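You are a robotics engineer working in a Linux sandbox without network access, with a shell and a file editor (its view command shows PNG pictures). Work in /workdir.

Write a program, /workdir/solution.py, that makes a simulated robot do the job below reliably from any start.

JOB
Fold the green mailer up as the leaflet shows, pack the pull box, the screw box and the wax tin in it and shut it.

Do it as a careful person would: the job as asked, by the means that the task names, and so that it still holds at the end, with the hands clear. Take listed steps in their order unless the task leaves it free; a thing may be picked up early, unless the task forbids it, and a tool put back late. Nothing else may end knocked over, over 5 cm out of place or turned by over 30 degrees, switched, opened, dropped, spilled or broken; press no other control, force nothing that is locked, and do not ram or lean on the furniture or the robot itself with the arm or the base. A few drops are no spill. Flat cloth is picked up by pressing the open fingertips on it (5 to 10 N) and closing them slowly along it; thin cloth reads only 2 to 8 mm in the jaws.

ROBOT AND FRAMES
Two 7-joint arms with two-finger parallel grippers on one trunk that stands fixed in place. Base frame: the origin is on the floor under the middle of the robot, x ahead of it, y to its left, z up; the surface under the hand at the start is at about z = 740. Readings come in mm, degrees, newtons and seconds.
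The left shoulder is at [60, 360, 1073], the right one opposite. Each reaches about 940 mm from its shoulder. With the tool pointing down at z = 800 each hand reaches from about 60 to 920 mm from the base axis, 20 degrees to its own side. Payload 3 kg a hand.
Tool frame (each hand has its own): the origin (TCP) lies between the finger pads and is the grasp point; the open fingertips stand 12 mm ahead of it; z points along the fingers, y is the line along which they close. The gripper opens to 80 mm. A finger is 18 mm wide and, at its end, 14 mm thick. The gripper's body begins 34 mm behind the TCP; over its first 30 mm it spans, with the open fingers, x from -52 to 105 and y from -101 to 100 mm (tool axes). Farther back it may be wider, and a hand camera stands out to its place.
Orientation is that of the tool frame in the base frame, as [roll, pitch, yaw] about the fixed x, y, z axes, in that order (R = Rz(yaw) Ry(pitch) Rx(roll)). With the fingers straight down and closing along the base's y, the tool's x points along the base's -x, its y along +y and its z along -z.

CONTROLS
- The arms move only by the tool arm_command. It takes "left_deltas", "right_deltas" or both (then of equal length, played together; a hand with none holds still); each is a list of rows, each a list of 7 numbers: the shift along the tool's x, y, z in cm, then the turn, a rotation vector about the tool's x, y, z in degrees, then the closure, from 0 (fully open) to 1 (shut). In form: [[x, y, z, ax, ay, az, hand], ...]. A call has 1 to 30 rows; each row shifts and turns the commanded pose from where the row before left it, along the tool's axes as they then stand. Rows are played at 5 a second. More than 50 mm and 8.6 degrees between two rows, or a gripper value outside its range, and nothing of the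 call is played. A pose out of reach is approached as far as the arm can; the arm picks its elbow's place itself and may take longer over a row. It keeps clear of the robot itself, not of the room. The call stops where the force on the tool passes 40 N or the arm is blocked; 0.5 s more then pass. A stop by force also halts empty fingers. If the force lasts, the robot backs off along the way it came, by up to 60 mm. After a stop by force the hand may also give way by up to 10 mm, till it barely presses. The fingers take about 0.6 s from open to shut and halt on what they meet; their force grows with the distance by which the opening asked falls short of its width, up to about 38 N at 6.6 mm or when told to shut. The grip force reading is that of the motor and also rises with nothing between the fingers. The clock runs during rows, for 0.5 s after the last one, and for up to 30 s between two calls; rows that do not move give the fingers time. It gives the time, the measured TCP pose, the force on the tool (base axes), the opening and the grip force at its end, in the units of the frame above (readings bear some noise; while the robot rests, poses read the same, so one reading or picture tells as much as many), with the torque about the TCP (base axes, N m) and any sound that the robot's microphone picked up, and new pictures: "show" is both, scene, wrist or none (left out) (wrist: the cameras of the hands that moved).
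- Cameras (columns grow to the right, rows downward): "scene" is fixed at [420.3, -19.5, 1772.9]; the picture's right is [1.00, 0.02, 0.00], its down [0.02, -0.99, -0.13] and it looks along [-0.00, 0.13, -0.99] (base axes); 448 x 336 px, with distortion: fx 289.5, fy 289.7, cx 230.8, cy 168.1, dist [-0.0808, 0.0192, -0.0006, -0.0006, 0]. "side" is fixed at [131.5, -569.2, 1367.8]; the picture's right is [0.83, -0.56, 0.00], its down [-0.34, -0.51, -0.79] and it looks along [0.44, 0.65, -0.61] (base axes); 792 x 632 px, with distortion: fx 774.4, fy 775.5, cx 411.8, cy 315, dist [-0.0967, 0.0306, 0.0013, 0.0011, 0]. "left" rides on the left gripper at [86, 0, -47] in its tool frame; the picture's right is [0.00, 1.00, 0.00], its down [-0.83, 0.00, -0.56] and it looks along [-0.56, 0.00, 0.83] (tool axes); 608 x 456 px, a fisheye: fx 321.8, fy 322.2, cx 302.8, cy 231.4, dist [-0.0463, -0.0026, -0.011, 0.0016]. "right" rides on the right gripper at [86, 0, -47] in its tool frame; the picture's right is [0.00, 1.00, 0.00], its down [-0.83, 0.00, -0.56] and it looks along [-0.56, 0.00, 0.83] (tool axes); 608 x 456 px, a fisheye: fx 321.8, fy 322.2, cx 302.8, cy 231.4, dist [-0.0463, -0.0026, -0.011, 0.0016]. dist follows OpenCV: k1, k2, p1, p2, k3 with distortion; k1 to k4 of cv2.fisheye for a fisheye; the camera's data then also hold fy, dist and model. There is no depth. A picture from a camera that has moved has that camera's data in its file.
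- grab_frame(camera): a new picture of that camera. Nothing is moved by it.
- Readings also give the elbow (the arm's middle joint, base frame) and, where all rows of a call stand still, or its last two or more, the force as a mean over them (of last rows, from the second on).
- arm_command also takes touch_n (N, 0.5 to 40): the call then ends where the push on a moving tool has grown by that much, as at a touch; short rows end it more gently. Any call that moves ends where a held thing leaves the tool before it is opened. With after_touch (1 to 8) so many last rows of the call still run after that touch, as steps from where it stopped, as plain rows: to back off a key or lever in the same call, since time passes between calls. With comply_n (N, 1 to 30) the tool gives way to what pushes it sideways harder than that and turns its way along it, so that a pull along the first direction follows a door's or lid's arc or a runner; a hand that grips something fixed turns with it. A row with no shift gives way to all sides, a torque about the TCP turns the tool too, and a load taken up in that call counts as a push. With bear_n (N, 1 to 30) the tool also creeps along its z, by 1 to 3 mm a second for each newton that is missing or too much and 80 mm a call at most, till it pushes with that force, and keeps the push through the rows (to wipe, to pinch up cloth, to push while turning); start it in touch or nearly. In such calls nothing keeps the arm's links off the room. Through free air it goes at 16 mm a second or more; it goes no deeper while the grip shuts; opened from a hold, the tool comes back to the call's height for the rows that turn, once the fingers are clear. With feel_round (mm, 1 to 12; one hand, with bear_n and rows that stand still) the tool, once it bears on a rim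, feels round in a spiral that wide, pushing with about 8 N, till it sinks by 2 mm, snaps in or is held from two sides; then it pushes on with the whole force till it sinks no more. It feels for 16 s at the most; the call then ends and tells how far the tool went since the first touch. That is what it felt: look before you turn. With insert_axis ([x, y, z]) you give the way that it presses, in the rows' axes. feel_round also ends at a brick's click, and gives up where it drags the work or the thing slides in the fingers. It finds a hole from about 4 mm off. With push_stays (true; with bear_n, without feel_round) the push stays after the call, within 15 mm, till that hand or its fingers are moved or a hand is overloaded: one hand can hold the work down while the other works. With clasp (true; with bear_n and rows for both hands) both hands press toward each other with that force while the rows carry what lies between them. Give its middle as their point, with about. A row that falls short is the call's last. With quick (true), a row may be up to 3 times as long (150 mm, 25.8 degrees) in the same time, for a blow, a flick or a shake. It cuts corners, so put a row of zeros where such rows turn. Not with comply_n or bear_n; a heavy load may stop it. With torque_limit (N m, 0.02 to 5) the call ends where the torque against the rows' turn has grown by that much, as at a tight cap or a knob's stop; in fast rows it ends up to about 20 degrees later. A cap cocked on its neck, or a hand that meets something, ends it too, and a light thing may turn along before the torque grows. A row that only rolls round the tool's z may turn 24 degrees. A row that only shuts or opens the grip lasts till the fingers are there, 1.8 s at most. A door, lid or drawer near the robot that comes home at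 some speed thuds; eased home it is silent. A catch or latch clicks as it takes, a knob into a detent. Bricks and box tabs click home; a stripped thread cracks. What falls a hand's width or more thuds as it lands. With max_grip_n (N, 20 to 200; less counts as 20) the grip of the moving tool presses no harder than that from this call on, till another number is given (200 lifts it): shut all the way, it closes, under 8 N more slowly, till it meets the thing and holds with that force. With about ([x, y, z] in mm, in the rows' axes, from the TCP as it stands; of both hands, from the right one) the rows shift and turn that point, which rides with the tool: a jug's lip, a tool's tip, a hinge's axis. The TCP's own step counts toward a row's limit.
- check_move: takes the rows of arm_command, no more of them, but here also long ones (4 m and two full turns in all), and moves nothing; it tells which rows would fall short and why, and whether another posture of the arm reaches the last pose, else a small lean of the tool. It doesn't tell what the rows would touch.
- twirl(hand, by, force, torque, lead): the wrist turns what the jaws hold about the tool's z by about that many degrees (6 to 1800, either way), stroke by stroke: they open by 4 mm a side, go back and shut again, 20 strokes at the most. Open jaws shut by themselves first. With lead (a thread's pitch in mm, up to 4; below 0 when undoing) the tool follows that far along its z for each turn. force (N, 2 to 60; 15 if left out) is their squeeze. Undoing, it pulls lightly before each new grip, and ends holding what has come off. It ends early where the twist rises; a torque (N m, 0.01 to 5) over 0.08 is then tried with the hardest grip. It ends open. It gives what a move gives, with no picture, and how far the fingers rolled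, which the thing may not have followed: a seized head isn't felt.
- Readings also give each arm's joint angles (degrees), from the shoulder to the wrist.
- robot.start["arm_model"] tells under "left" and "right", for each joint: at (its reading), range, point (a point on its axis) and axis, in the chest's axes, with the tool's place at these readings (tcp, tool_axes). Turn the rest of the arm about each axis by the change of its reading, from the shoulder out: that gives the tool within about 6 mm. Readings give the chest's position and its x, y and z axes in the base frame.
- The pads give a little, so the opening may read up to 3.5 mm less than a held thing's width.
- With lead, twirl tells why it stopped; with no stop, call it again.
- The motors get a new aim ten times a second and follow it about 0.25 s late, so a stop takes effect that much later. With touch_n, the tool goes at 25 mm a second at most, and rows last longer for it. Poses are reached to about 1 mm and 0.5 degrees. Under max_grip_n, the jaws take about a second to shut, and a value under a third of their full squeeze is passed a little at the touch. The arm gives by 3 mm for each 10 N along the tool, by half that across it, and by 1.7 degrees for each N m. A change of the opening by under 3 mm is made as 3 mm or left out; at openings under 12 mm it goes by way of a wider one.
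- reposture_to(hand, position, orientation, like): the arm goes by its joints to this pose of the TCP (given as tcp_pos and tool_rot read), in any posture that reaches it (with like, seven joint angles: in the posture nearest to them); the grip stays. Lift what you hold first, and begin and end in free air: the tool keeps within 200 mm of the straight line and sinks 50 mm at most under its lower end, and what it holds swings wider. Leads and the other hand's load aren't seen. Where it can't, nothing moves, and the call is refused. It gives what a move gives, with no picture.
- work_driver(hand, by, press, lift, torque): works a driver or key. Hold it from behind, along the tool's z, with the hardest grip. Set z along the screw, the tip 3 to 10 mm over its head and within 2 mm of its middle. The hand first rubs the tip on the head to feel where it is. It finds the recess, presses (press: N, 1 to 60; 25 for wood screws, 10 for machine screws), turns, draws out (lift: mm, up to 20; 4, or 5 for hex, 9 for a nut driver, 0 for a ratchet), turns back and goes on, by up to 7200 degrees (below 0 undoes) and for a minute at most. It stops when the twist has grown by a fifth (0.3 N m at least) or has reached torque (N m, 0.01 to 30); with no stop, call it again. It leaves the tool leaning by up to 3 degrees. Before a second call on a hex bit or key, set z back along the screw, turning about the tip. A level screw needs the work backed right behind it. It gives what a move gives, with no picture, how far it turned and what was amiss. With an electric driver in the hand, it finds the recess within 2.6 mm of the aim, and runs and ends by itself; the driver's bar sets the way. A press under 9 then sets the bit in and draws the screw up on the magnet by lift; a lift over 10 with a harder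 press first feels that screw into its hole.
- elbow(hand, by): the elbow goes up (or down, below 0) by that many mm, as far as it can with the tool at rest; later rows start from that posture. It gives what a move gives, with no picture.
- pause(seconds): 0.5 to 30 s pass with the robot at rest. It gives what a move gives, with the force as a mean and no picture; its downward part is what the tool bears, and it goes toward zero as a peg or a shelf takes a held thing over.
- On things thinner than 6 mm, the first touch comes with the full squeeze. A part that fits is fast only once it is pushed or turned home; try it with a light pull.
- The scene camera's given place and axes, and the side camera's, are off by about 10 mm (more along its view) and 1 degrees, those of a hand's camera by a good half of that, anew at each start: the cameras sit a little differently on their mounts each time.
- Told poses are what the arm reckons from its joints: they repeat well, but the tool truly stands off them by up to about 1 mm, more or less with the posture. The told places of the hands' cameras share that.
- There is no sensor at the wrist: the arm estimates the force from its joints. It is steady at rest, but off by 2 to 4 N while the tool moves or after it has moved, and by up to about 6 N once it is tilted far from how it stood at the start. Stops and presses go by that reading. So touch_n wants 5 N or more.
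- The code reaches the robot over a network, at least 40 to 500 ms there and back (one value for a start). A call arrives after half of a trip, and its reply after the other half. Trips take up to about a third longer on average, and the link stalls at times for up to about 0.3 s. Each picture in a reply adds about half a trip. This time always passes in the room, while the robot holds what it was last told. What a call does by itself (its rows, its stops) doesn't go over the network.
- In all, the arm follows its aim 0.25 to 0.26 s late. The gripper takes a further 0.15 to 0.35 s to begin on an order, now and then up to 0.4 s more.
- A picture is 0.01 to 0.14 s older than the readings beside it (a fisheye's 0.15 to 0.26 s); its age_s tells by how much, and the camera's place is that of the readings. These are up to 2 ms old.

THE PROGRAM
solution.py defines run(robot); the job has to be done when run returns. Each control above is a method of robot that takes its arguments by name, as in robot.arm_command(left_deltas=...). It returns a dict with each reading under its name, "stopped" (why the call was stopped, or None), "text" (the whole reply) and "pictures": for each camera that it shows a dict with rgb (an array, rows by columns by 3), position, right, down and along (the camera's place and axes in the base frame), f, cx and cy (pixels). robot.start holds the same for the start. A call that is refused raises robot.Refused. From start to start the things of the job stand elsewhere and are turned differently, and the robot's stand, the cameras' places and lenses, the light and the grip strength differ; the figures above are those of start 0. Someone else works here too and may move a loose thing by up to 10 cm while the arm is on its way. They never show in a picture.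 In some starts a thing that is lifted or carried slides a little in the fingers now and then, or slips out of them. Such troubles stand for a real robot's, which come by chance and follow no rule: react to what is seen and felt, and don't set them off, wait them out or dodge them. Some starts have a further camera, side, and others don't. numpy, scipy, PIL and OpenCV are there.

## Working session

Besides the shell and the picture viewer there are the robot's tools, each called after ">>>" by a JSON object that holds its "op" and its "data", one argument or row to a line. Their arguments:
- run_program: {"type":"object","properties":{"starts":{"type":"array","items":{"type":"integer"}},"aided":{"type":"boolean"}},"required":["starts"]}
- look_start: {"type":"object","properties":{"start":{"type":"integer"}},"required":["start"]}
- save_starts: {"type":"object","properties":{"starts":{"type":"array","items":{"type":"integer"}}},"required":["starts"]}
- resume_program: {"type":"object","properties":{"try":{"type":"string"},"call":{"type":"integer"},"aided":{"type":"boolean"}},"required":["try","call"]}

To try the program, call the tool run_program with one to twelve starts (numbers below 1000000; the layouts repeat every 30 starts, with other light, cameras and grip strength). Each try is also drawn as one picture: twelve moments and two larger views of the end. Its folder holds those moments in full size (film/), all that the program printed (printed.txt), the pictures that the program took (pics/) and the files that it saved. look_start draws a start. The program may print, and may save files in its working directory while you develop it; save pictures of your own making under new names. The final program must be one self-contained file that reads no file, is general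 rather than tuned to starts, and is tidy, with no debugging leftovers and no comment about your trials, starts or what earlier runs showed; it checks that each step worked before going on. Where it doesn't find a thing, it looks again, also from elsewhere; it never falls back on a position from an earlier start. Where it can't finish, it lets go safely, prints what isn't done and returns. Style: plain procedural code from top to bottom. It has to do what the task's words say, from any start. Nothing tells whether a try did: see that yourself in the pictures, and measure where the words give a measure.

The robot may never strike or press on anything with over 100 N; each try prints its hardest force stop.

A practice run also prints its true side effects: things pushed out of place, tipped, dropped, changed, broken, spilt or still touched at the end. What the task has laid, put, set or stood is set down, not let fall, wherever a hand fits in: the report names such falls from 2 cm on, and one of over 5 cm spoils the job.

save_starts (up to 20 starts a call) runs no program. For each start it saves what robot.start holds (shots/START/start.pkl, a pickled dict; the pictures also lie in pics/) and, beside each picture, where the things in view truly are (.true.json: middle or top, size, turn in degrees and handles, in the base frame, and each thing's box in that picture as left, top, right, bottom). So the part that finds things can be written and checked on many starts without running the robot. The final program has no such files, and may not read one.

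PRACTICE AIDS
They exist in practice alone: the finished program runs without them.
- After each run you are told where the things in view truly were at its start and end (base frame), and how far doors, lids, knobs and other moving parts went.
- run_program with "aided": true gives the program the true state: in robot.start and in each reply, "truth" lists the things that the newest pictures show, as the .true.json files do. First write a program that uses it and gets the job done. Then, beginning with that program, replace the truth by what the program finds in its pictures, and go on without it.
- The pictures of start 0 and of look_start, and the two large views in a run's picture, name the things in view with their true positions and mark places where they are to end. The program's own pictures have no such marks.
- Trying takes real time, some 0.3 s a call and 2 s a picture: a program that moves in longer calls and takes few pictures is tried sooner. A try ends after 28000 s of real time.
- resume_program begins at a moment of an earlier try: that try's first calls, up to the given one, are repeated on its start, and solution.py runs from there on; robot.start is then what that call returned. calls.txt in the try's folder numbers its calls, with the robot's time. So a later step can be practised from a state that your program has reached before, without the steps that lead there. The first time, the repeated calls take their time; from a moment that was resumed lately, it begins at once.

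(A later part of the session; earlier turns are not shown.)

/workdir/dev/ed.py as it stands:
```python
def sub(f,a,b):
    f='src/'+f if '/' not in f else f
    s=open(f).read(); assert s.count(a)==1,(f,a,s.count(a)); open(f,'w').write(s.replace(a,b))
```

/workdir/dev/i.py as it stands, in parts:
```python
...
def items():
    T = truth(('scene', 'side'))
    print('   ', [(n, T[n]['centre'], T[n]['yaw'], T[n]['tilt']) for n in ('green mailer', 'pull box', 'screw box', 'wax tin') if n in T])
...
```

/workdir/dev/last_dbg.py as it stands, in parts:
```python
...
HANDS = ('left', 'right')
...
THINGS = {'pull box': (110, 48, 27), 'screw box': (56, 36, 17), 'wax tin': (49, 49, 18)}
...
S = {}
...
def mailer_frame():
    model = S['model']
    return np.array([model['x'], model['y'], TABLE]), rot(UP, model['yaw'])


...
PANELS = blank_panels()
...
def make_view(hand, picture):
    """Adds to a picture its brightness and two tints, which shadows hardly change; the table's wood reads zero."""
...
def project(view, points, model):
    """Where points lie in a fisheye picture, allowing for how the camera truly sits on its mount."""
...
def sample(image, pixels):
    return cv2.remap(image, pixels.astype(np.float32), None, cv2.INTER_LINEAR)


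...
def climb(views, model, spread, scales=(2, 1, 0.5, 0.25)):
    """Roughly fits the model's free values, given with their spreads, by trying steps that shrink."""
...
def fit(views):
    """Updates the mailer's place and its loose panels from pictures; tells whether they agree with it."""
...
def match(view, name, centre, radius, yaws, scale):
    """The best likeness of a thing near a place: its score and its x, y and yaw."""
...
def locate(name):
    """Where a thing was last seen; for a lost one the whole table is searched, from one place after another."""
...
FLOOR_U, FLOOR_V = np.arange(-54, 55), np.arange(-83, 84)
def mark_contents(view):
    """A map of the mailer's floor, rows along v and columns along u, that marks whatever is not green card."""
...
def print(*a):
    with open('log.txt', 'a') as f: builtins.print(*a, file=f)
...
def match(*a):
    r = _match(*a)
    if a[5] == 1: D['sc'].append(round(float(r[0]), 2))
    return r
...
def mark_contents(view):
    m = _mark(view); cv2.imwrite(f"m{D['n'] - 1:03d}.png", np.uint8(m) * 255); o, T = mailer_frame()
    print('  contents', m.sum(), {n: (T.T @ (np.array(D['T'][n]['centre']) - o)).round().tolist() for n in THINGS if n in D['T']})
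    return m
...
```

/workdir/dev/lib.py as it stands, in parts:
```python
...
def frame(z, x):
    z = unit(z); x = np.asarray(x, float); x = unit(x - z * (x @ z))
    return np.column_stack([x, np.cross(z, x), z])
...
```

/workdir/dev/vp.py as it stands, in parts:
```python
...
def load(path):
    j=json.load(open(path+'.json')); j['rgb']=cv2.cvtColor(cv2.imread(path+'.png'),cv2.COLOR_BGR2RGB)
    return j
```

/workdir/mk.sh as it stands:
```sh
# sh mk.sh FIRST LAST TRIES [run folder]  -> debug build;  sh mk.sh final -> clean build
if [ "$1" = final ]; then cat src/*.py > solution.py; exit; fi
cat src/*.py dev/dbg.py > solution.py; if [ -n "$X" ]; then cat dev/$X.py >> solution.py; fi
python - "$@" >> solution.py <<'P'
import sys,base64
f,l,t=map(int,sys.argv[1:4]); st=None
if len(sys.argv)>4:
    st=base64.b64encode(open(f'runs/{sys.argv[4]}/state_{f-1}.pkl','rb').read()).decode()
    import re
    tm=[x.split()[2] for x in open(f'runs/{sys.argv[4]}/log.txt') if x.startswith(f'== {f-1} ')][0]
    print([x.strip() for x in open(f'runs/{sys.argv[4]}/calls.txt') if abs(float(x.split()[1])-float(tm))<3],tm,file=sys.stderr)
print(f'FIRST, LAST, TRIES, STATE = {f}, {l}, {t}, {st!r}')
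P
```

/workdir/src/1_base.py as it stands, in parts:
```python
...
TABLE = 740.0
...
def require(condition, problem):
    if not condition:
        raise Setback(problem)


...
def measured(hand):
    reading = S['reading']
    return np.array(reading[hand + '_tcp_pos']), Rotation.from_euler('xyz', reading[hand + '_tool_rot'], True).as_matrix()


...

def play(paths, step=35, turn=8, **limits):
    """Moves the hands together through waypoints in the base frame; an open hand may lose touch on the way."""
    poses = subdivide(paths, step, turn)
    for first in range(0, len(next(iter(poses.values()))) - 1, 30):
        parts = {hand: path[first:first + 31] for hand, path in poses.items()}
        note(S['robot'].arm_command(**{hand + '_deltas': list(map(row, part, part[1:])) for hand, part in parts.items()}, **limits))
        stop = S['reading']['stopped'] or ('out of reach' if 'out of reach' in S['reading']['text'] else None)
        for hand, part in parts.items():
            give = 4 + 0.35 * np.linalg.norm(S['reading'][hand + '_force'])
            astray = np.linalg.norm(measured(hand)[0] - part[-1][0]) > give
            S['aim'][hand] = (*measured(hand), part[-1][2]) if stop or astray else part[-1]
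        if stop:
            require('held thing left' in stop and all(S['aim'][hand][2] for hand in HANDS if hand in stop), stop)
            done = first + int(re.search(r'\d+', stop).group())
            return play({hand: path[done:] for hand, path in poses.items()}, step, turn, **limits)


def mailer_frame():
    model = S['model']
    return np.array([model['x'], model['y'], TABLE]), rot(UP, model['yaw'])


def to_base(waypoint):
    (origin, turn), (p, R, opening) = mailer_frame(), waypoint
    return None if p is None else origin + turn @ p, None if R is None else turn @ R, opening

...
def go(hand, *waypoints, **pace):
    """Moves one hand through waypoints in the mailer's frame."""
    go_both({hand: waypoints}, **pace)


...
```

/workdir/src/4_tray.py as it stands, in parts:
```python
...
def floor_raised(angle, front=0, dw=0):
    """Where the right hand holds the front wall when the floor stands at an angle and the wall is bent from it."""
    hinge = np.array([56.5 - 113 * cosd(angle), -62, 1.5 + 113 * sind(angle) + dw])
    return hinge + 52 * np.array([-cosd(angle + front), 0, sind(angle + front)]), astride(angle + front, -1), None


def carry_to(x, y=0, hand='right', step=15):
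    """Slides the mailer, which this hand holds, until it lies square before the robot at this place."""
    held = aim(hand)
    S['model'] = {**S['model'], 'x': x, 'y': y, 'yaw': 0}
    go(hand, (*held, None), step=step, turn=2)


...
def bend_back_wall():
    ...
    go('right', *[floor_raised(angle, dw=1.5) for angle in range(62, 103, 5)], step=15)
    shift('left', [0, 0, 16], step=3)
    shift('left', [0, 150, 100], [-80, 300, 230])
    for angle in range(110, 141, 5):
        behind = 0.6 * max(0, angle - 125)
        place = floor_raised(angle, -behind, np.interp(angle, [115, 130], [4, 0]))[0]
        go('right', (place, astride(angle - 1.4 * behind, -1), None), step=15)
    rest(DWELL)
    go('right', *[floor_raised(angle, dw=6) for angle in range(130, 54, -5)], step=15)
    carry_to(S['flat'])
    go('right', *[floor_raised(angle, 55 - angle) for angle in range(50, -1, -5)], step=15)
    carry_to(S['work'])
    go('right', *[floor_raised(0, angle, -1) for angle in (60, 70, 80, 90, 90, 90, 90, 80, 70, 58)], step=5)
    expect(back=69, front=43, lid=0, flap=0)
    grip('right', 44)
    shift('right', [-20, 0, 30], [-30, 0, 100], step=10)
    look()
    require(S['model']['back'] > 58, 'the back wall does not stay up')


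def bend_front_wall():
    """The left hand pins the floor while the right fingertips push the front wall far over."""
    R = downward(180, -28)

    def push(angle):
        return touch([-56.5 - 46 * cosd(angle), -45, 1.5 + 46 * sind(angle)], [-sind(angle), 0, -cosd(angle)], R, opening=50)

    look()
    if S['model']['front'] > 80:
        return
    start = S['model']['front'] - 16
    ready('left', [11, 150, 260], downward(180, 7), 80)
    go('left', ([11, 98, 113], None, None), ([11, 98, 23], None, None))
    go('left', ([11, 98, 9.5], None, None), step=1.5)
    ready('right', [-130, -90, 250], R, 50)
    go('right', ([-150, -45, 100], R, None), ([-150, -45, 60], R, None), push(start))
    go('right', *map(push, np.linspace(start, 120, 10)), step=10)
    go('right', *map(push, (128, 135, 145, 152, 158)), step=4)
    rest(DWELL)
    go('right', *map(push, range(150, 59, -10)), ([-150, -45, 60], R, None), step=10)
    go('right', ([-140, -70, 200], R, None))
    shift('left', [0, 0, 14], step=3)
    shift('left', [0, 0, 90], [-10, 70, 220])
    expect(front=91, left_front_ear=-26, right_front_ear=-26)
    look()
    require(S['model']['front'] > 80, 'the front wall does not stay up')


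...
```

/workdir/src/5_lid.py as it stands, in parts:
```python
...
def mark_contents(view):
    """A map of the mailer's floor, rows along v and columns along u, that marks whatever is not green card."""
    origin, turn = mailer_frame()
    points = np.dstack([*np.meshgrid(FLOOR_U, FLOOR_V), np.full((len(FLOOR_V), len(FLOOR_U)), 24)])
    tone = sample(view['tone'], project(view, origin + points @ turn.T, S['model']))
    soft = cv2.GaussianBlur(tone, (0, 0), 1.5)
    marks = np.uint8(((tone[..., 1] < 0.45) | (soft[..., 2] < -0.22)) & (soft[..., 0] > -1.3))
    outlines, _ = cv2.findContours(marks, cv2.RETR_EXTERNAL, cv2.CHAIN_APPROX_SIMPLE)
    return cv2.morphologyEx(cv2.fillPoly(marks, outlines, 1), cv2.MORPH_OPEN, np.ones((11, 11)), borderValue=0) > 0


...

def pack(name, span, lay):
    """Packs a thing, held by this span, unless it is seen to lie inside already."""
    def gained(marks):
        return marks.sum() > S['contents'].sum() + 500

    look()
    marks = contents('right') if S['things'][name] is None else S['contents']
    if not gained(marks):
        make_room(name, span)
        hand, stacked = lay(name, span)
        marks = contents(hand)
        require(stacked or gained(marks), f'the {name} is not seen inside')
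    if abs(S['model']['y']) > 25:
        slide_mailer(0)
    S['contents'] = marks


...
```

View /workdir/view/a.png

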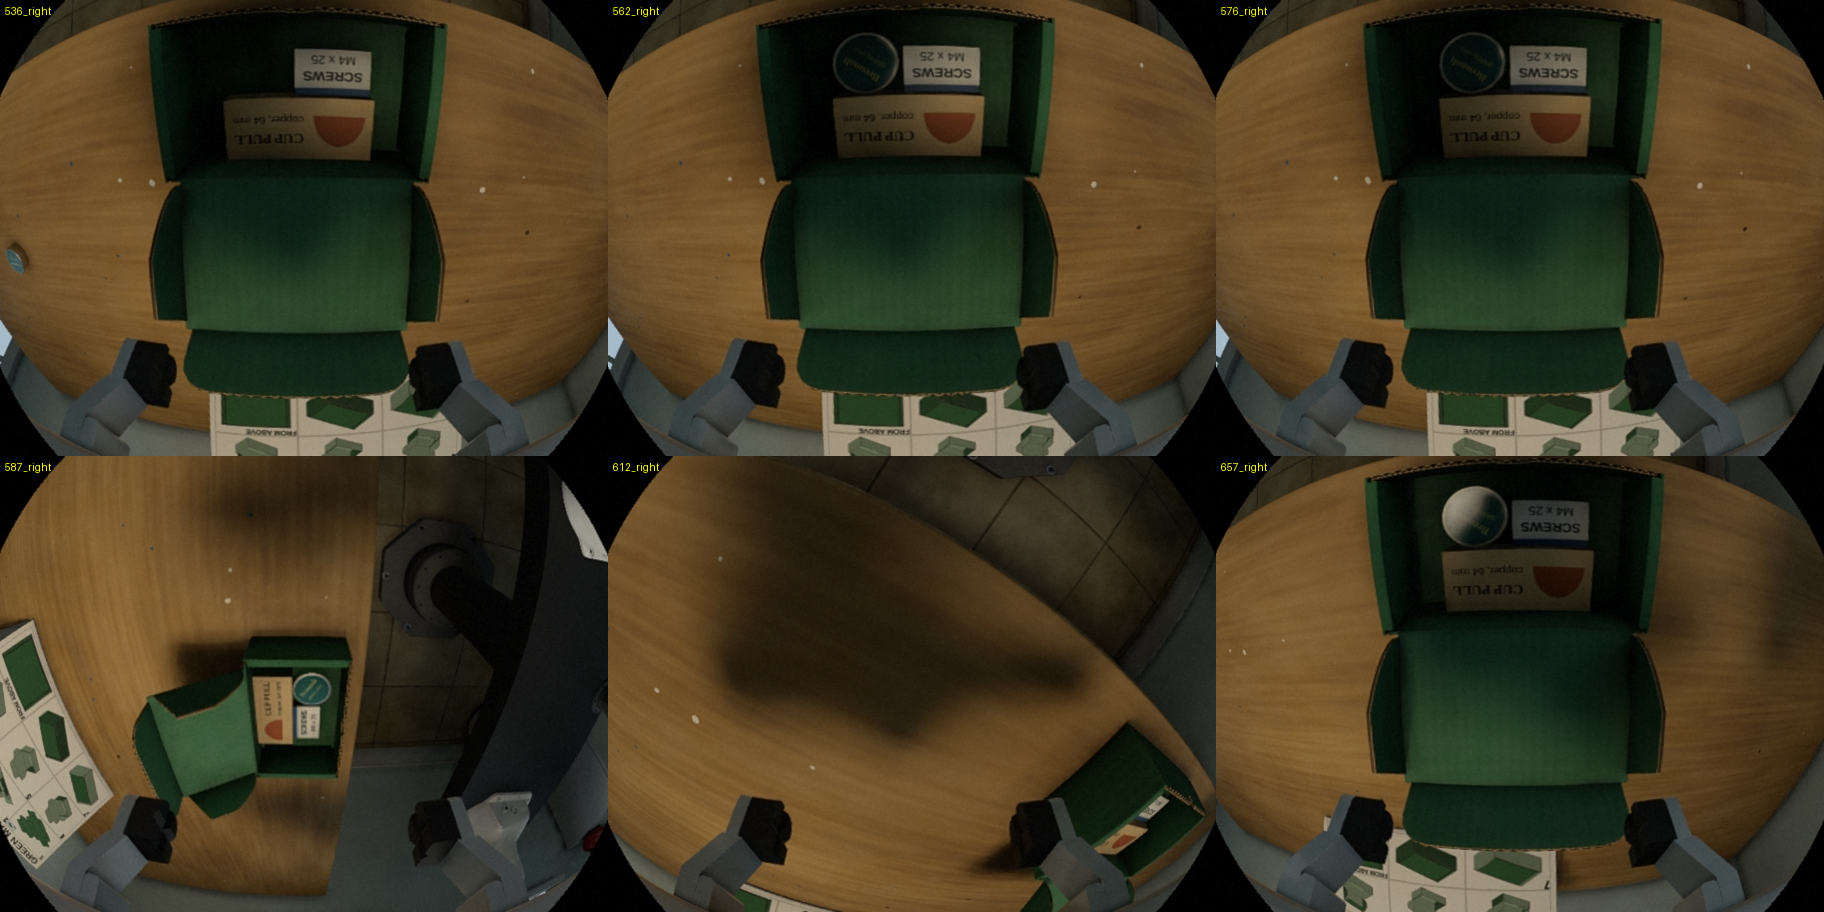

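```bash
cd /workdir; cat > dev/n.py <<'E'
import sys,glob,json; sys.path.insert(0,'/workdir/dev'); from vp import load
import numpy as np, cv2
G={}; exec(compile(''.join(open(f).read() for f in sorted(glob.glob('/workdir/src/*.py'))),'sol','exec'),G); globals().update({k:v for k,v in G.items() if not k.startswith('__')})
def pic(p):
    j=load(p); 
    return j
def setup():
    S.update(loose=['lid','flap'],views=None)
    S['model']=dict.fromkeys(['x','y','yaw',*PANELS,*((h,k) for h in HANDS for k in range(6))],0.0)
    S['model'].update({k:90 for k in PANELS if k!='floor'}); S['model'].update(lid=-60,flap=60)
if __name__=='__main__':
    out=[]
    for k in ('536_right','562_right','576_right','657_right'):
        j=pic('runs/073_start74/pics/'+k); setup(); v=make_view('right',j)
        S['model'].update(x=v['position'][0]+86-55,y=v['position'][1])
        print(k,fit([v]),[round(S['model'][q],1) for q in('x','y','yaw')],mark_contents(v).sum())
        origin,turn=mailer_frame()
        points=np.dstack([*np.meshgrid(FLOOR_U,FLOOR_V),np.full((len(FLOOR_V),len(FLOOR_U)),24)])
        t=sample(v['tone'],project(v,origin+points@turn.T,S['model'])); s=cv2.GaussianBlur(t,(0,0),1.5)
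        print('  tin',s[83-45:83-20,54-30:54-10].mean((0,1)),'floor',s[5:18,20:90].mean((0,1)),s[5:18,20:90].std((0,1)),s[5:18,20:90].min((0,1)))
        out.append(np.hstack([np.clip((s[...,0]+2.5)/3,0,1),np.clip((s[...,1]+.3)/1.8,0,1),np.clip(s[...,2]+.7,0,1),mark_contents(v)]))
        for n in THINGS:
            _,r=match(v,n,origin,70,range(0,360,12),2); print('  ',n,match(v,n,r,6,r[2]+np.arange(-9,9.1,1),1))
    cv2.imwrite('view/a.png',cv2.resize(np.uint8(np.vstack([np.hstack(out[:2]),np.hstack(out[2:])])*255),None,fx=2,fy=2))
E
python dev/n.py
```

```text
536_right True [np.float64(503.2), np.float64(-2.3), np.float64(-1.1)] 7812
  tin [-1.850415   0.846852  -0.1796476] floor [-2.2439394  0.6491258 -0.3500254] [0.23624584 0.11695791 0.08475163] [-2.70845     0.39802143 -0.57555246]
   pull box (np.float32(0.41455168), array([567.88477186,  26.85616494, 357.        ]))
   screw box (np.float32(0.50930685), array([490.6841249 ,  22.17236465, 270.        ]))
   wax tin (np.float32(0.14691938), array([459.19779867,  23.73043411, 178.        ]))
562_right False [np.float64(501.6), np.float64(0.6), 0.0] 7707
  tin [-1.3644882   0.9319801  -0.37038285] floor [-2.4590538  0.5264875 -0.4272159] [0.1533309  0.08881703 0.06697638] [-2.8262682   0.31808105 -0.62387496]
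   pull box (np.float32(0.40851203), array([568.82607454,  27.30127629, 357.        ]))
   screw box (np.float32(0.48190898), array([491.86631309,  22.84382983, 270.        ]))
   wax tin (np.float32(0.5915332), array([485.47631636, -35.11798234, 234.        ]))
576_right False [np.float64(502.4), np.float64(0.8), 0.0] 7452
  tin [-1.390565   0.9356123 -0.3555812] floor [-2.3967826   0.5715012  -0.37761486] [0.15034989 0.07106052 0.07830228] [-2.7324011   0.37398064 -0.55827856]
   pull box (np.float32(0.40851015), array([569.57373858,  26.50264676, 357.        ]))
   screw box (np.float32(0.5247164), array([491.66631309,  23.04382983, 270.        ]))
   wax tin (np.float32(0.58626187), array([485.80493575, -33.93398894, 233.        ]))
657_right True [np.float64(497.6), np.float64(207.3), np.float64(0.2)] 9514
  tin [ 0.08178754  0.36810094 -0.41790885] floor [-1.1699041  0.7813366 -0.0911475] [0.3373067  0.03512469 0.07997753] [-1.9145132  0.6729784 -0.3519956]
   pull box (np.float32(0.4487918), array([495.34409681, 232.4761725 , 189.        ]))
   screw box (np.float32(0.61201507), array([483.85497766, 233.04954827, 271.        ]))
   wax tin (np.float32(0.11772638), array([489.19175027, 191.75831943, 348.        ]))
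```

View /workdir/view/a.png

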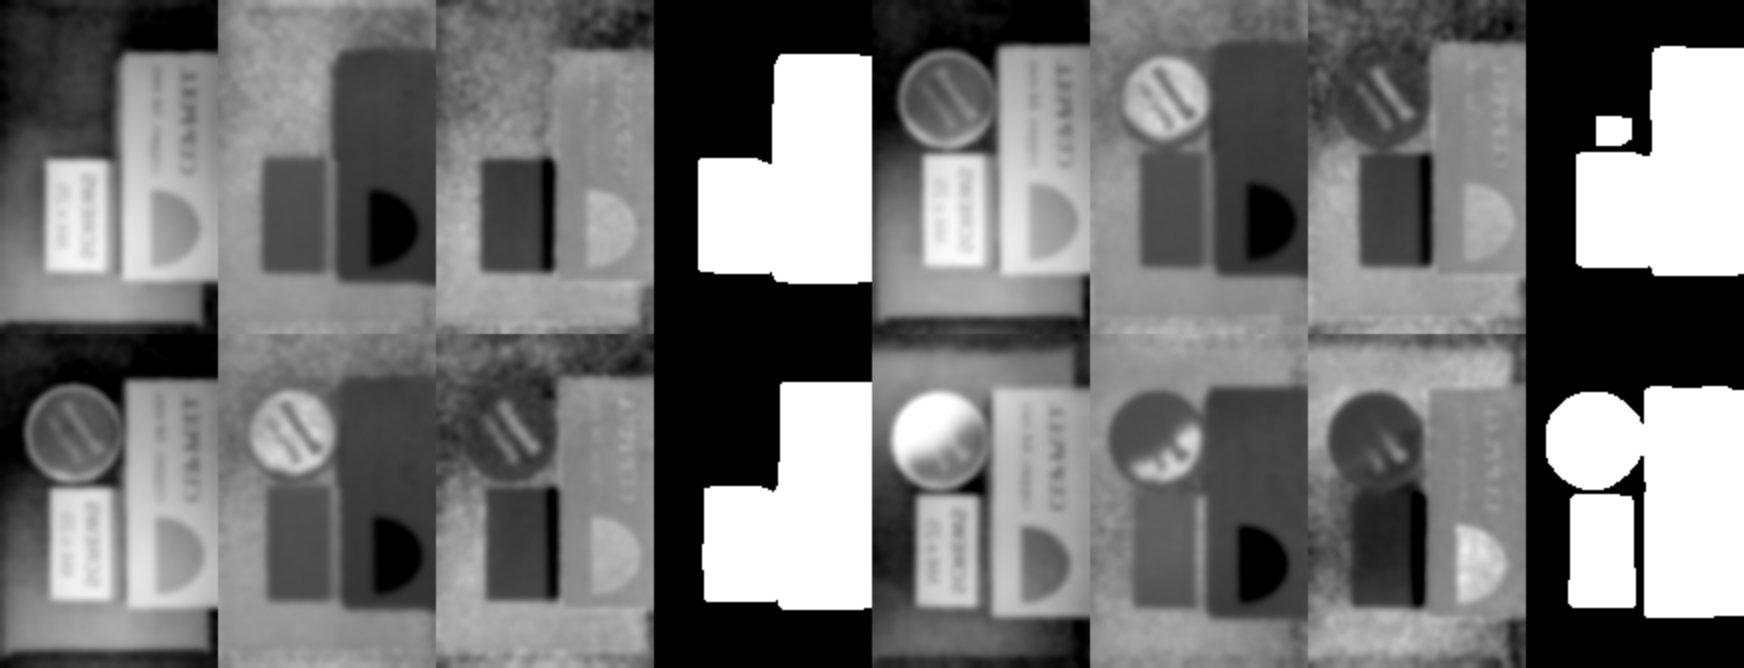

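```bash
cd /workdir; cat > dev/o.py <<'E'
import sys; sys.path.insert(0,'/workdir/dev'); from n import *
import pickle,os
if not os.path.exists('dev/inside.pkl'):
    data=[]
    for d in sorted(glob.glob('runs/065_*')+glob.glob('runs/073_*')):
        for f in sorted(glob.glob(d+'/pics/*.json'),key=lambda s:int(os.path.basename(s).split('_')[0])):
            if 'true' in f or not ('left' in f or 'right' in f): continue
            j=json.load(open(f))
            if abs(j['position'][2]-1002)>5 or j['along'][0]<0.5: continue
            j=load(f[:-5]); setup(); v=make_view('left' if 'left' in f else 'right',j)
            S['model'].update(x=v['position'][0]+86-55,y=v['position'][1]); m=climb([v],S['model'],{'x':5,'y':5,'yaw':3,'lid':8,'flap':8}); S['model']=m
            origin,turn=mailer_frame()
            points=np.dstack([*np.meshgrid(FLOOR_U,FLOOR_V),np.full((len(FLOOR_V),len(FLOOR_U)),24)])
            data.append((d,sample(v['tone'],project(v,origin+points@turn.T,S['model']))))
    pickle.dump(data,open('dev/inside.pkl','wb'))
data=pickle.load(open('dev/inside.pkl','rb'))
def mk(tone,cut,slope):
    soft=cv2.GaussianBlur(tone,(0,0),1.5); dark=slope*np.minimum(soft[...,0]+1.2,0)
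    marks=np.uint8(((tone[...,1]<0.45+dark)|(soft[...,2]<-0.22+dark))&(soft[...,0]>cut))
    o,_=cv2.findContours(marks,cv2.RETR_EXTERNAL,cv2.CHAIN_APPROX_SIMPLE)
    return cv2.morphologyEx(cv2.fillPoly(marks,o,1),cv2.MORPH_OPEN,np.ones((11,11)),borderValue=0)>0
for d in sorted({d for d,_ in data}):
    print(d[5:],*[' '.join(str(mk(t,*p).sum()//100) for e,t in data if e==d)+' |' for p in ((-1.3,0),(-1.6,0),(-1.7,0.15),(-2,0.2))])
E
python dev/o.py
```

```text
065_start30 56 55 57 80 98 | 56 55 57 80 100 | 56 55 57 80 101 | 56 55 57 80 101 |
065_start31 54 55 57 74 92 | 55 56 58 75 94 | 55 56 58 76 94 | 56 56 58 76 94 |
065_start32 0 56 56 57 77 93 | 0 57 57 59 79 100 | 0 57 57 58 79 97 | 0 58 58 59 80 98 |
065_start34 61 61 58 75 91 | 62 61 59 76 94 | 62 62 59 76 94 | 62 62 59 76 96 |
065_start36 59 59 56 78 95 | 61 61 58 81 102 | 61 61 58 81 102 | 61 61 59 81 103 |
065_start48 58 57 59 58 | 58 58 59 58 | 58 58 59 58 | 59 58 59 58 |
065_start50 54 55 56 77 96 | 55 56 57 78 98 | 55 56 57 78 98 | 55 56 57 78 98 |
065_start54 55 55 57 77 95 | 56 56 58 78 98 | 56 56 58 78 98 | 56 56 58 78 99 |
065_start57 58 57 59 79 97 | 59 58 60 79 101 | 59 58 60 80 101 | 59 59 60 80 101 |
065_start59 61 61 60 80 79 | 62 61 61 80 80 | 62 62 61 80 80 | 62 62 61 80 80 |
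073_start65 64 64 60 79 98 | 64 64 61 80 100 | 64 64 61 80 100 | 64 64 61 80 100 |
073_start67 57 57 59 80 100 | 57 57 59 80 100 | 57 57 59 80 100 | 57 57 59 80 101 |
073_start68 57 57 58 78 93 | 58 58 59 80 96 | 58 58 59 80 97 | 58 58 60 80 99 |
073_start70 59 60 58 68 82 | 60 60 59 70 88 | 60 60 59 70 88 | 60 61 59 70 88 |
073_start71 57 58 58 79 98 | 58 59 59 79 100 | 58 59 59 80 100 | 58 59 59 80 100 |
073_start72 58 58 59 79 99 | 59 58 59 79 100 | 59 58 59 79 100 | 59 58 59 79 101 |
073_start73 53 53 54 77 91 | 54 54 56 79 99 | 54 55 56 79 97 | 55 55 57 79 97 |
073_start74 0 54 54 55 76 79 77 93 | 0 55 55 56 78 98 99 99 | 0 55 55 57 78 98 99 99 | 0 56 56 57 79 100 100 100 |
073_start75 57 57 59 78 97 | 58 58 60 79 100 | 58 58 60 79 100 | 58 58 60 79 100 |
073_start79 59 59 58 79 95 | 60 60 59 79 98 | 60 60 59 80 99 | 60 61 59 80 100 |
```

```bash
cd /workdir; cat >> dev/o.py <<'E'
rows=[]
for d in ('runs/073_start70','runs/065_start31','runs/065_start34'):
    r=[]
    for t in [t for e,t in data if e==d][-2:]:
        s=cv2.GaussianBlur(t,(0,0),1.5); r+=[np.clip((s[...,0]+2.5)/3,0,1),np.clip((s[...,1]+.3)/1.8,0,1),np.clip(s[...,2]+.7,0,1),mk(t,-1.7,.15)]
        print(d,s[83+15:83+45,54-25:54-8].mean((0,1)),s[83+62:83+75,20:90].mean((0,1)))
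    rows.append(np.hstack(r))
cv2.imwrite('view/a.png',cv2.resize(np.uint8(np.vstack(rows)*255),None,fx=1.6,fy=1.6))
E
python dev/o.py | tail -6
```

```text
runs/073_start70 [ 0.00180027  0.26411086 -0.44520503] [-1.0570194  0.7742696 -0.154737 ]
runs/073_start70 [-0.311466    0.28279302 -0.43699175] [-1.5146788   0.74852115 -0.16601215]
runs/065_start31 [ 0.08941474  0.23794098 -0.42290238] [-0.6168897   0.72145504 -0.11425689]
runs/065_start31 [ 0.1844841   0.23773292 -0.42939198] [-0.6041184   0.72722745 -0.11887808]
runs/065_start34 [-0.11126722  0.24604784 -0.42027068] [-0.6919449   0.6857182  -0.07774854]
runs/065_start34 [-0.12132253  0.24924012 -0.42359394] [-0.7285702   0.70012754 -0.07260451]
```

View /workdir/view/a.png

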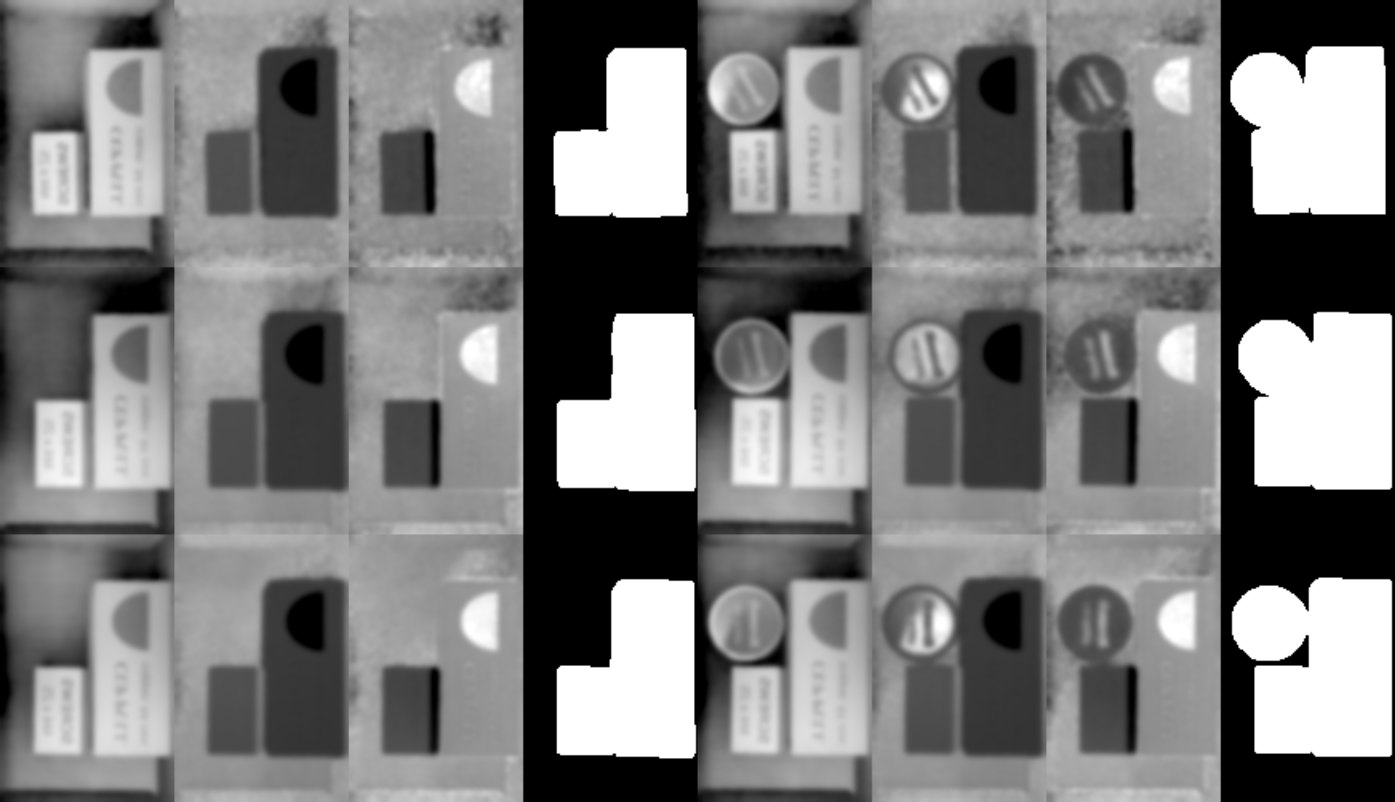

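```bash
cd /workdir; cp -r src dev/src_073; python - <<'E'
import sys; sys.path.insert(0,'dev')
from ed import sub
sub('5_lid.py', """    marks = np.uint8(((tone[..., 1] < 0.45) | (soft[..., 2] < -0.22)) & (soft[..., 0] > -1.3))
""", """    fading = 0.15 * np.minimum(soft[..., 0] + 1.2, 0)  # deep shade drains the card's tints
    marks = np.uint8(((tone[..., 1] < 0.45 + fading) | (soft[..., 2] < -0.22 + fading)) & (soft[..., 0] > -1.7))
""")
sub('5_lid.py', """def pack(name, span, lay):
""", """def lies_inside(name):
    place = np.append(locate(name)[:2], TABLE)
    origin, turn = mailer_frame()
    return (np.abs((place - origin) @ turn)[:2] < (45, 70)).all()


def pack(name, span, lay):
""")
sub('5_lid.py', "S['contents'].sum() + 500", "S['contents'].sum() + 700")
sub('5_lid.py', "    if not gained(marks):\n", "    if not gained(marks) and not lies_inside(name):\n")
sub('4_tray.py', """    go('right', *[floor_raised(angle, dw=6) for angle in range(130, 54, -5)], step=15)
    carry_to(S['flat'])
    go('right', *[floor_raised(angle, 55 - angle) for angle in range(50, -1, -5)], step=15)
    carry_to(S['work'])
""", """    go('right', *[floor_raised(angle, dw=9) for angle in range(130, 54, -5)], step=12)
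    carry_to(S['flat'])
    go('right', *[floor_raised(angle, 55 - angle, 6) for angle in range(50, -1, -5)], step=12)
    carry_to(S['work'])
    go('right', floor_raised(0, 55, -1), step=1.2)
""")
sub('4_tray.py', """    go('right', *map(push, (128, 135, 145, 152, 158)), step=4)
""", """    go('right', *map(push, range(128, 159, 6)), step=1.7)
""")
sub('1_base.py', '''def play(paths, step=35, turn=8, **limits):
    """Moves the hands together through waypoints in the base frame; an open hand may lose touch on the way."""
''', '''def play(paths, step=35, turn=8, jolted=False, **limits):
    """Moves the hands together through waypoints in the base frame.

    The move goes on where an open hand loses touch, and once, at a slower pace, after a stop by force."""
''')
sub('1_base.py', '''        if stop:
            require('held thing left' in stop and all(S['aim'][hand][2] for hand in HANDS if hand in stop), stop)
            done = first + int(re.search(r'\\d+', stop).group())
            return play({hand: path[done:] for hand, path in poses.items()}, step, turn, **limits)
''', '''        if stop:
            named = [hand for hand in HANDS if hand in stop]
            if 'passed its limit' in stop:
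                resting = {hand: [S['aim'][hand]] for hand in named if hand not in paths}
                S['aim'].update({hand: (*measured(hand), S['aim'][hand][2]) for hand in named})
                require(not jolted and 'other arm' not in stop, stop)
                if resting:
                    play(resting, 1.5, 1, True)
                step, turn, jolted = min(step / 2, 4), turn / 2, True
            else:
                require('held thing left' in stop and all(S['aim'][hand][2] for hand in named), stop)
            done = first + int(re.search(r'\\d+', stop).group())
            return play({hand: path[done:] for hand, path in poses.items()}, step, turn, jolted, **limits)
''')
E
grep -n "def play" -A32 src/1_base.py
```

```text
127:def play(paths, step=35, turn=8, jolted=False, **limits):
128-    """Moves the hands together through waypoints in the base frame.
129-
130-    The move goes on where an open hand loses touch, and once, at a slower pace, after a stop by force."""
131-    poses = subdivide(paths, step, turn)
132-    for first in range(0, len(next(iter(poses.values()))) - 1, 30):
133-        parts = {hand: path[first:first + 31] for hand, path in poses.items()}
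134-        note(S['robot'].arm_command(**{hand + '_deltas': list(map(row, part, part[1:])) for hand, part in parts.items()}, **limits))
135-        stop = S['reading']['stopped'] or ('out of reach' if 'out of reach' in S['reading']['text'] else None)
136-        for hand, part in parts.items():
137-            give = 4 + 0.35 * np.linalg.norm(S['reading'][hand + '_force'])
138-            astray = np.linalg.norm(measured(hand)[0] - part[-1][0]) > give
139-            S['aim'][hand] = (*measured(hand), part[-1][2]) if stop or astray else part[-1]
140-        if stop:
141-            named = [hand for hand in HANDS if hand in stop]
142-            if 'passed its limit' in stop:
143-                resting = {hand: [S['aim'][hand]] for hand in named if hand not in paths}
144-                S['aim'].update({hand: (*measured(hand), S['aim'][hand][2]) for hand in named})
145-                require(not jolted and 'other arm' not in stop, stop)
146-                if resting:
147-                    play(resting, 1.5, 1, True)
148-                step, turn, jolted = min(step / 2, 4), turn / 2, True
149-            else:
150-                require('held thing left' in stop and all(S['aim'][hand][2] for hand in named), stop)
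151-            done = first + int(re.search(r'\d+', stop).group())
152-            return play({hand: path[done:] for hand, path in poses.items()}, step, turn, jolted, **limits)
153-
154-
155-def mailer_frame():
156-    model = S['model']
157-    return np.array([model['x'], model['y'], TABLE]), rot(UP, model['yaw'])
158-
159-
```

```bash
cd /workdir; python - <<'E'
import sys; sys.path.insert(0,'dev')
from ed import sub
sub('1_base.py', "named = [hand for hand in HANDS if hand in stop]", "named = [hand for hand in HANDS if hand + ' hand' in stop]")
E
grep -a -h -o "stopped in row[^:]*:" runs/*/log.txt runs/*/printed.txt | sed 's/[0-9]\+/N/' | sort | uniq -c
cat > dev/x6.py <<'E'
import inspect
_src = open(__file__).read() if '__file__' in globals() else None
_go = go
def go(hand, *w, **k):
    if hand == 'right' and len(w) == 1 and k.get('step') == 1.2:
        _go(hand, floor_raised(10, 45), step=15)
        return _go(hand, floor_raised(0, 55, -4), step=16)
    if hand == 'left' and k.get('step') == 1.5 and np.allclose(w[0][0], [11, 98, 9.5]):
        return _go(hand, ([11, 98, 5], None, None), step=1)
    if hand == 'right' and k.get('step') == 1.7:
        return _go(hand, *w, step=8)
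    return _go(hand, *w, **k)
E
sed -i 1,2d dev/x6.py; X=x6 sh mk.sh 3 4 1 074_start63
```

```text
     51 stopped in row N (left hand):
    104 stopped in row N (right hand):['118 194.5 s arm_command', '119 195.7 s pause', '120 195.8 s grab_frame', '121 196.1 s grab_frame'] 195.7
```

>>> {"op": "resume_program", "data": {
  "try": "074_start63",
  "call": 121,
  "aided": true
}}

```text
start 63: the program ran to its end; ended at 417 s after 82 calls; force stops 1, the hardest at 40 N; side effects: none; picture: runs/078_start63/film.png
truly, at the start (base frame, mm): green mailer middle [380.0, 25.0, 741.0], turned -63.0 degrees; pull box middle [516.0, 303.0, 753.0], turned 109.0 degrees; green mailer inside top [384.0, 27.0, 743.0], turned -63.0 degrees; screw box middle [409.0, -283.0, 748.0], turned -119.0 degrees; wax tin middle [553.0, -294.0, 749.0], turned -89.0 degrees; green mailer lid middle [533.0, 101.0, 741.0], turned to -0.0 degrees (shut 90.0, open 0.0); green mailer left lid wing middle [487.0, 194.0, 741.0], turned to 0.0 degrees (shut 90.0, open 0.0); green mailer back wall middle [457.0, 63.0, 741.0], turned to -0.0 degrees (shut 90.0, open 0.0); green mailer tuck flap middle [605.0, 137.0, 741.0], turned to -0.0 degrees (shut 90.0, open 0.0); green mailer left back ear middle [405.0, 165.0, 741.0], turned to 0.0 degrees (shut 90.0, open 0.0); green mailer right lid wing middle [580.0, 9.0, 741.0], turned to 0.0 degrees (shut 90.0, open 0.0); green mailer right inner wall middle [464.0, -144.0, 741.0], turned to 0.0 degrees (shut 90.0, open 0.0); green mailer right back ear middle [507.0, -40.0, 741.0], turned to 0.0 degrees (shut 90.0, open 0.0); green mailer left outer wall middle [325.0, 135.0, 741.0], turned to -0.0 degrees (shut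 90.0, open 0.0); green mailer left wall top middle [310.0, 164.0, 741.0], turned to 0.0 degrees (shut 90.0, open 0.0); green mailer right wall top middle [450.0, -115.0, 741.0], turned to 0.0 degrees (shut 90.0, open 0.0)
truly, at the end (base frame, mm): green mailer middle [452.0, 0.0, 741.0], turned -89.0 degrees; pull box middle [520.0, 439.0, 753.0], turned -180.0 degrees; green mailer inside top [456.0, 0.0, 743.0], turned -89.0 degrees; screw box middle [440.0, -440.0, 748.0], turned -90.0 degrees; wax tin middle [560.0, -440.0, 749.0], turned -89.0 degrees; green mailer left lid wing middle [546.0, 104.0, 849.0], turned to 0.3 degrees (shut 90.0, open 0.0); green mailer right lid wing middle [548.0, -103.0, 849.0], turned to 0.2 degrees (shut 90.0, open 0.0); green mailer tuck flap middle [574.0, 1.0, 925.0], turned to 1.1 degrees (shut 90.0, open 0.0); green mailer lid middle [547.0, 1.0, 849.0], turned to 0.3 degrees (shut 90.0, open 0.0); green mailer right front ear middle [386.0, -114.0, 770.0], turned to -25.3 degrees (shut 90.0, open 0.0); green mailer left front ear middle [383.0, 111.0, 770.0], turned to -25.3 degrees (shut 90.0, open 0.0); green mailer left back ear middle [516.0, 115.0, 768.0], turned to 0.1 degrees (shut 90.0, open 0.0); green mailer right back ear middle [519.0, -115.0, 768.0], turned to -0.2 degrees (shut 90.0, open 0.0); green mailer right wall top middle [453.0, -156.0, 742.0], turned to -0.0 degrees (shut 90.0, open 0.0); green mailer right inner wall middle [454.0, -189.0, 742.0], turned to -0.0 degrees (shut 90.0, open 0.0); green mailer left inner wall middle [450.0, 188.0, 742.0], turned to -0.0 degrees (shut 90.0, open 0.0)
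truly, parts that move: green mailer lid turns from 90 (shut) to 0 (open) degrees: -0 at the start, -0 to 8.4 on the way, 0.3 at the end; green mailer left lid wing turns from 90 (shut) to 0 (open) degrees: 0 at the start, 0 to 0.3 on the way, 0.3 at the end; green mailer back wall turns from 90 (shut) to 0 (open) degrees: -0 at the start, -0 to 138.4 on the way, 69.9 at the end; green mailer tuck flap turns from 90 (shut) to 0 (open) degrees: -0 at the start, -0 to 1.2 on the way, 1.1 at the end; green mailer left back ear turns from 90 (shut) to 0 (open) degrees: 0 at the start, 0 to 0.2 on the way, 0.1 at the end; green mailer right lid wing turns from 90 (shut) to 0 (open) degrees: 0 at the start, 0 to 0.2 on the way, 0.2 at the end; green mailer right inner wall turns from 90 (shut) to 0 (open) degrees: 0 at the start, 0 to 0 on the way, -0 at the end; green mailer right back ear turns from 90 (shut) to 0 (open) degrees: 0 at the start, -1.2 to 0.2 on the way, -0.2 at the end
ok
```

```bash
cd /workdir; sed -n '/lift_front_edge/,$p' runs/078_start63/log.txt | tail -48 | cut -c1-220
```

```text
  267 bend_back_wall:877 r(-37.9,-62.1,136.4) w2.5 F2 (425,-1,790,0,t46) front=8 back=40
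  270 bend_back_wall:877 r(-37.9,-62.0,136.4) w2.5 F2 (425,0,791,0,t46) front=8 back=39
  272 bend_back_wall:877 r(-37.9,-62.1,136.4) w2.5 F2 (425,-1,791,0,t46) front=8 back=39
  275 bend_back_wall:878 l(186.1,46.8,25.2) w55.4 F3 r(-37.9,-62.1,136.4) w2.5 F3 (425,-1,791,0,t45) front=8 back=39 lid=5
  277 bend_back_wall:879 l(187.0,46.9,17.0) w55.6 F14 r(-37.5,-62.1,136.1) w2.5 F2 (426,-1,791,0,t46) front=8 back=37 lid=8
  280 bend_back_wall:880 l(187.2,46.9,17.0) w55.6 F14 r(92.6,-61.8,169.4) w2.5 F10 (468,-1,798,0,t93) front=8 back=93
  282 bend_back_wall:881 l(186.4,46.6,29.7) w55.4 F3 r(92.5,-61.8,169.4) w2.5 F10 (468,-1,798,0,t93) front=8 back=93
  285 bend_back_wall:882 r(92.7,-61.8,169.4) w2.5 F11 (468,-1,798,0,t93) front=8 back=93
  286 bend_back_wall:886 r(115.0,-61.9,165.8) w2.5 F10 (476,-1,797,0,t101) front=9 back=101
  287 bend_back_wall:886 r(129.0,-61.8,161.7) w2.5 F11 (480,-1,796,0,t106) front=9 back=105
  TEXT astray 287.3 right 7.2 F11
  288 bend_back_wall:886 r(144.2,-61.8,156.1) w2.5 F17 (485,-1,795,0,t111) front=9 back=111
  TEXT astray 288.5 right 10.4 F17
  290 bend_back_wall:886 r(147.0,-62.0,131.1) w2.5 F3 (466,0,784,0,t132) front=-6 back=132
  TEXT astray 289.6 right 8.0 F3
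  291 bend_back_wall:886 r(159.4,-62.0,128.8) w2.5 F4 (476,0,783,0,t134) front=-7 back=133
  292 bend_back_wall:886 r(168.4,-62.0,122.6) w2.5 F6 (481,-1,781,0,t138) front=-9 back=136 lid=2
  292 bend_back_wall:886 r(177.8,-62.3,116.0) w2.7 F7 (485,-1,781,0,t144) front=-12 back=138 lid=5 ROW=-2
  313 bend_back_wall:887 r(177.9,-62.4,115.8) w2.8 F7 (485,-1,781,0,t144) front=-12 back=138 lid=5 ROW=-2
  320 bend_back_wall:888 r(-20.5,-62.0,154.3) w2.5 F1 (420,0,794,0,t64) back=69
  321 bend_back_wall:888 r(-38.5,-62.1,143.7) w2.5 F1 (414,0,791,0,t57) front=-2 back=69
  322 carry_to:844 r(-39.2,-62.7,143.4) w2.5 F3 (444,-1,790,0,t57) front=-2 back=69
  325 bend_back_wall:890 r(-86.8,-62.4,48.6) w2.5 F5 (424,-1,743,0,t1) front=51 back=69
  326 carry_to:844 r(-86.9,-63.0,48.8) w2.5 F4 (449,-1,743,0,t1) front=51 back=69
  327 bend_back_wall:892 r(-84.5,-62.8,60.9) w2.5 F2 (451,-1,749,0,t7) front=45 back=69
  328 bend_back_wall:892 r(-87.9,-61.9,42.9) w3.1 F18 (452,0,741,0,t0) front=47 back=70
  332 bend_back_wall:893 r(-83.9,-61.4,46.1) w2.8 F10 (452,0,741,0,t0) front=52 back=70
  335 bend_back_wall:895 r(-84.2,-61.3,47.2) w43.5 F4 (450,0,741,0,t0) front=41 back=70
  338 bend_back_wall:896 r(-114.8,-62.0,142.1) w43.5 F2 (450,0,741,0,t0) front=41 back=70
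  fit v103 q=1.02 (450.0,0.1,-0.0) back=70 front=39 lid=1 flap=-0 | (450,0,741,0,t0) 
== 3 353.3
  359 bend_front_wall:913 l(11.9,98.2,22.5) w79.5 F3 (450,0,741,0,t0) front=41 back=70
  363 bend_front_wall:914 l(12.1,98.4,15.0) w79.5 F28 (450,0,741,0,t0) front=41 back=70
  367 bend_front_wall:915 l(12.2,98.4,15.0) w79.5 F28 (451,0,741,0,t0) front=41 back=70
  368 bend_front_wall:915 l(12.2,98.4,15.0) w79.5 F28 (451,0,741,0,t0) front=41 back=70
  371 bend_front_wall:916 l(12.3,98.3,15.0) w79.5 F28 r(-108.5,-45.3,22.4) w49.6 F1 (451,0,741,0,t0) front=41 back=70
  373 bend_front_wall:917 l(12.8,97.6,15.1) w79.5 F27 r(-45.6,-44.3,55.6) w49.6 F6 (452,0,741,0,t0) front=117 back=70
  375 bend_front_wall:918 l(13.0,97.5,15.1) w79.5 F26 r(-23.8,-44.6,37.5) w49.7 F20 (452,-1,741,1,t0) front=147 back=70 LFE=-26 RFE=-26
  396 bend_front_wall:919 l(13.7,97.6,15.1) w79.5 F26 r(-21.5,-44.3,34.4) w49.6 F8 (453,-1,741,1,t0) front=152 back=70 LFE=-47 RFE=-47
  400 bend_front_wall:920 l(13.7,97.6,15.1) w79.5 F25 r(-150.2,-45.5,60.1) w49.6 F2 (453,-1,741,1,t0) front=91 back=70 LFE=-25 RFE=-25
  402 bend_front_wall:921 l(13.8,97.6,15.1) w79.5 F26 r(-140.7,-69.9,199.1) w49.6 F3 (453,-1,741,1,t0) front=91 back=70 LFE=-25 RFE=-25
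  403 bend_front_wall:922 l(11.3,98.3,19.2) w79.5 F4 r(-140.3,-69.6,199.6) w49.6 F3 (452,0,741,1,t0) front=91 back=70 LFE=-25 RFE=-25
  406 bend_front_wall:923 l(1.5,168.5,239.1) w79.5 F2 r(-139.8,-70.0,199.8) w49.6 F3 (452,0,741,1,t0) front=91 LFE=-25 RFE=-25
  407 look:474 l(1.5,168.6,239.0) w79.5 F1 (452,0,741,1,t0) front=91 back=70 LFE=-25 RFE=-25
  410 look:474 l(1.4,168.5,239.1) w79.5 F2 (452,0,741,1,t0) LFE=-25 RFE=-25
  411 look:474 l(1.3,168.5,239.1) w79.5 F2 (452,0,741,1,t0) LFE=-25 RFE=-25
  fit v105 q=1.01 (451.4,-0.5,0.6) back=70 lid=0 flap=-0 front=91 LFE=-26 RFE=-26 | (452,0,741,1,t0) LFE=-25 RFE=-25
== 4 416.7
```

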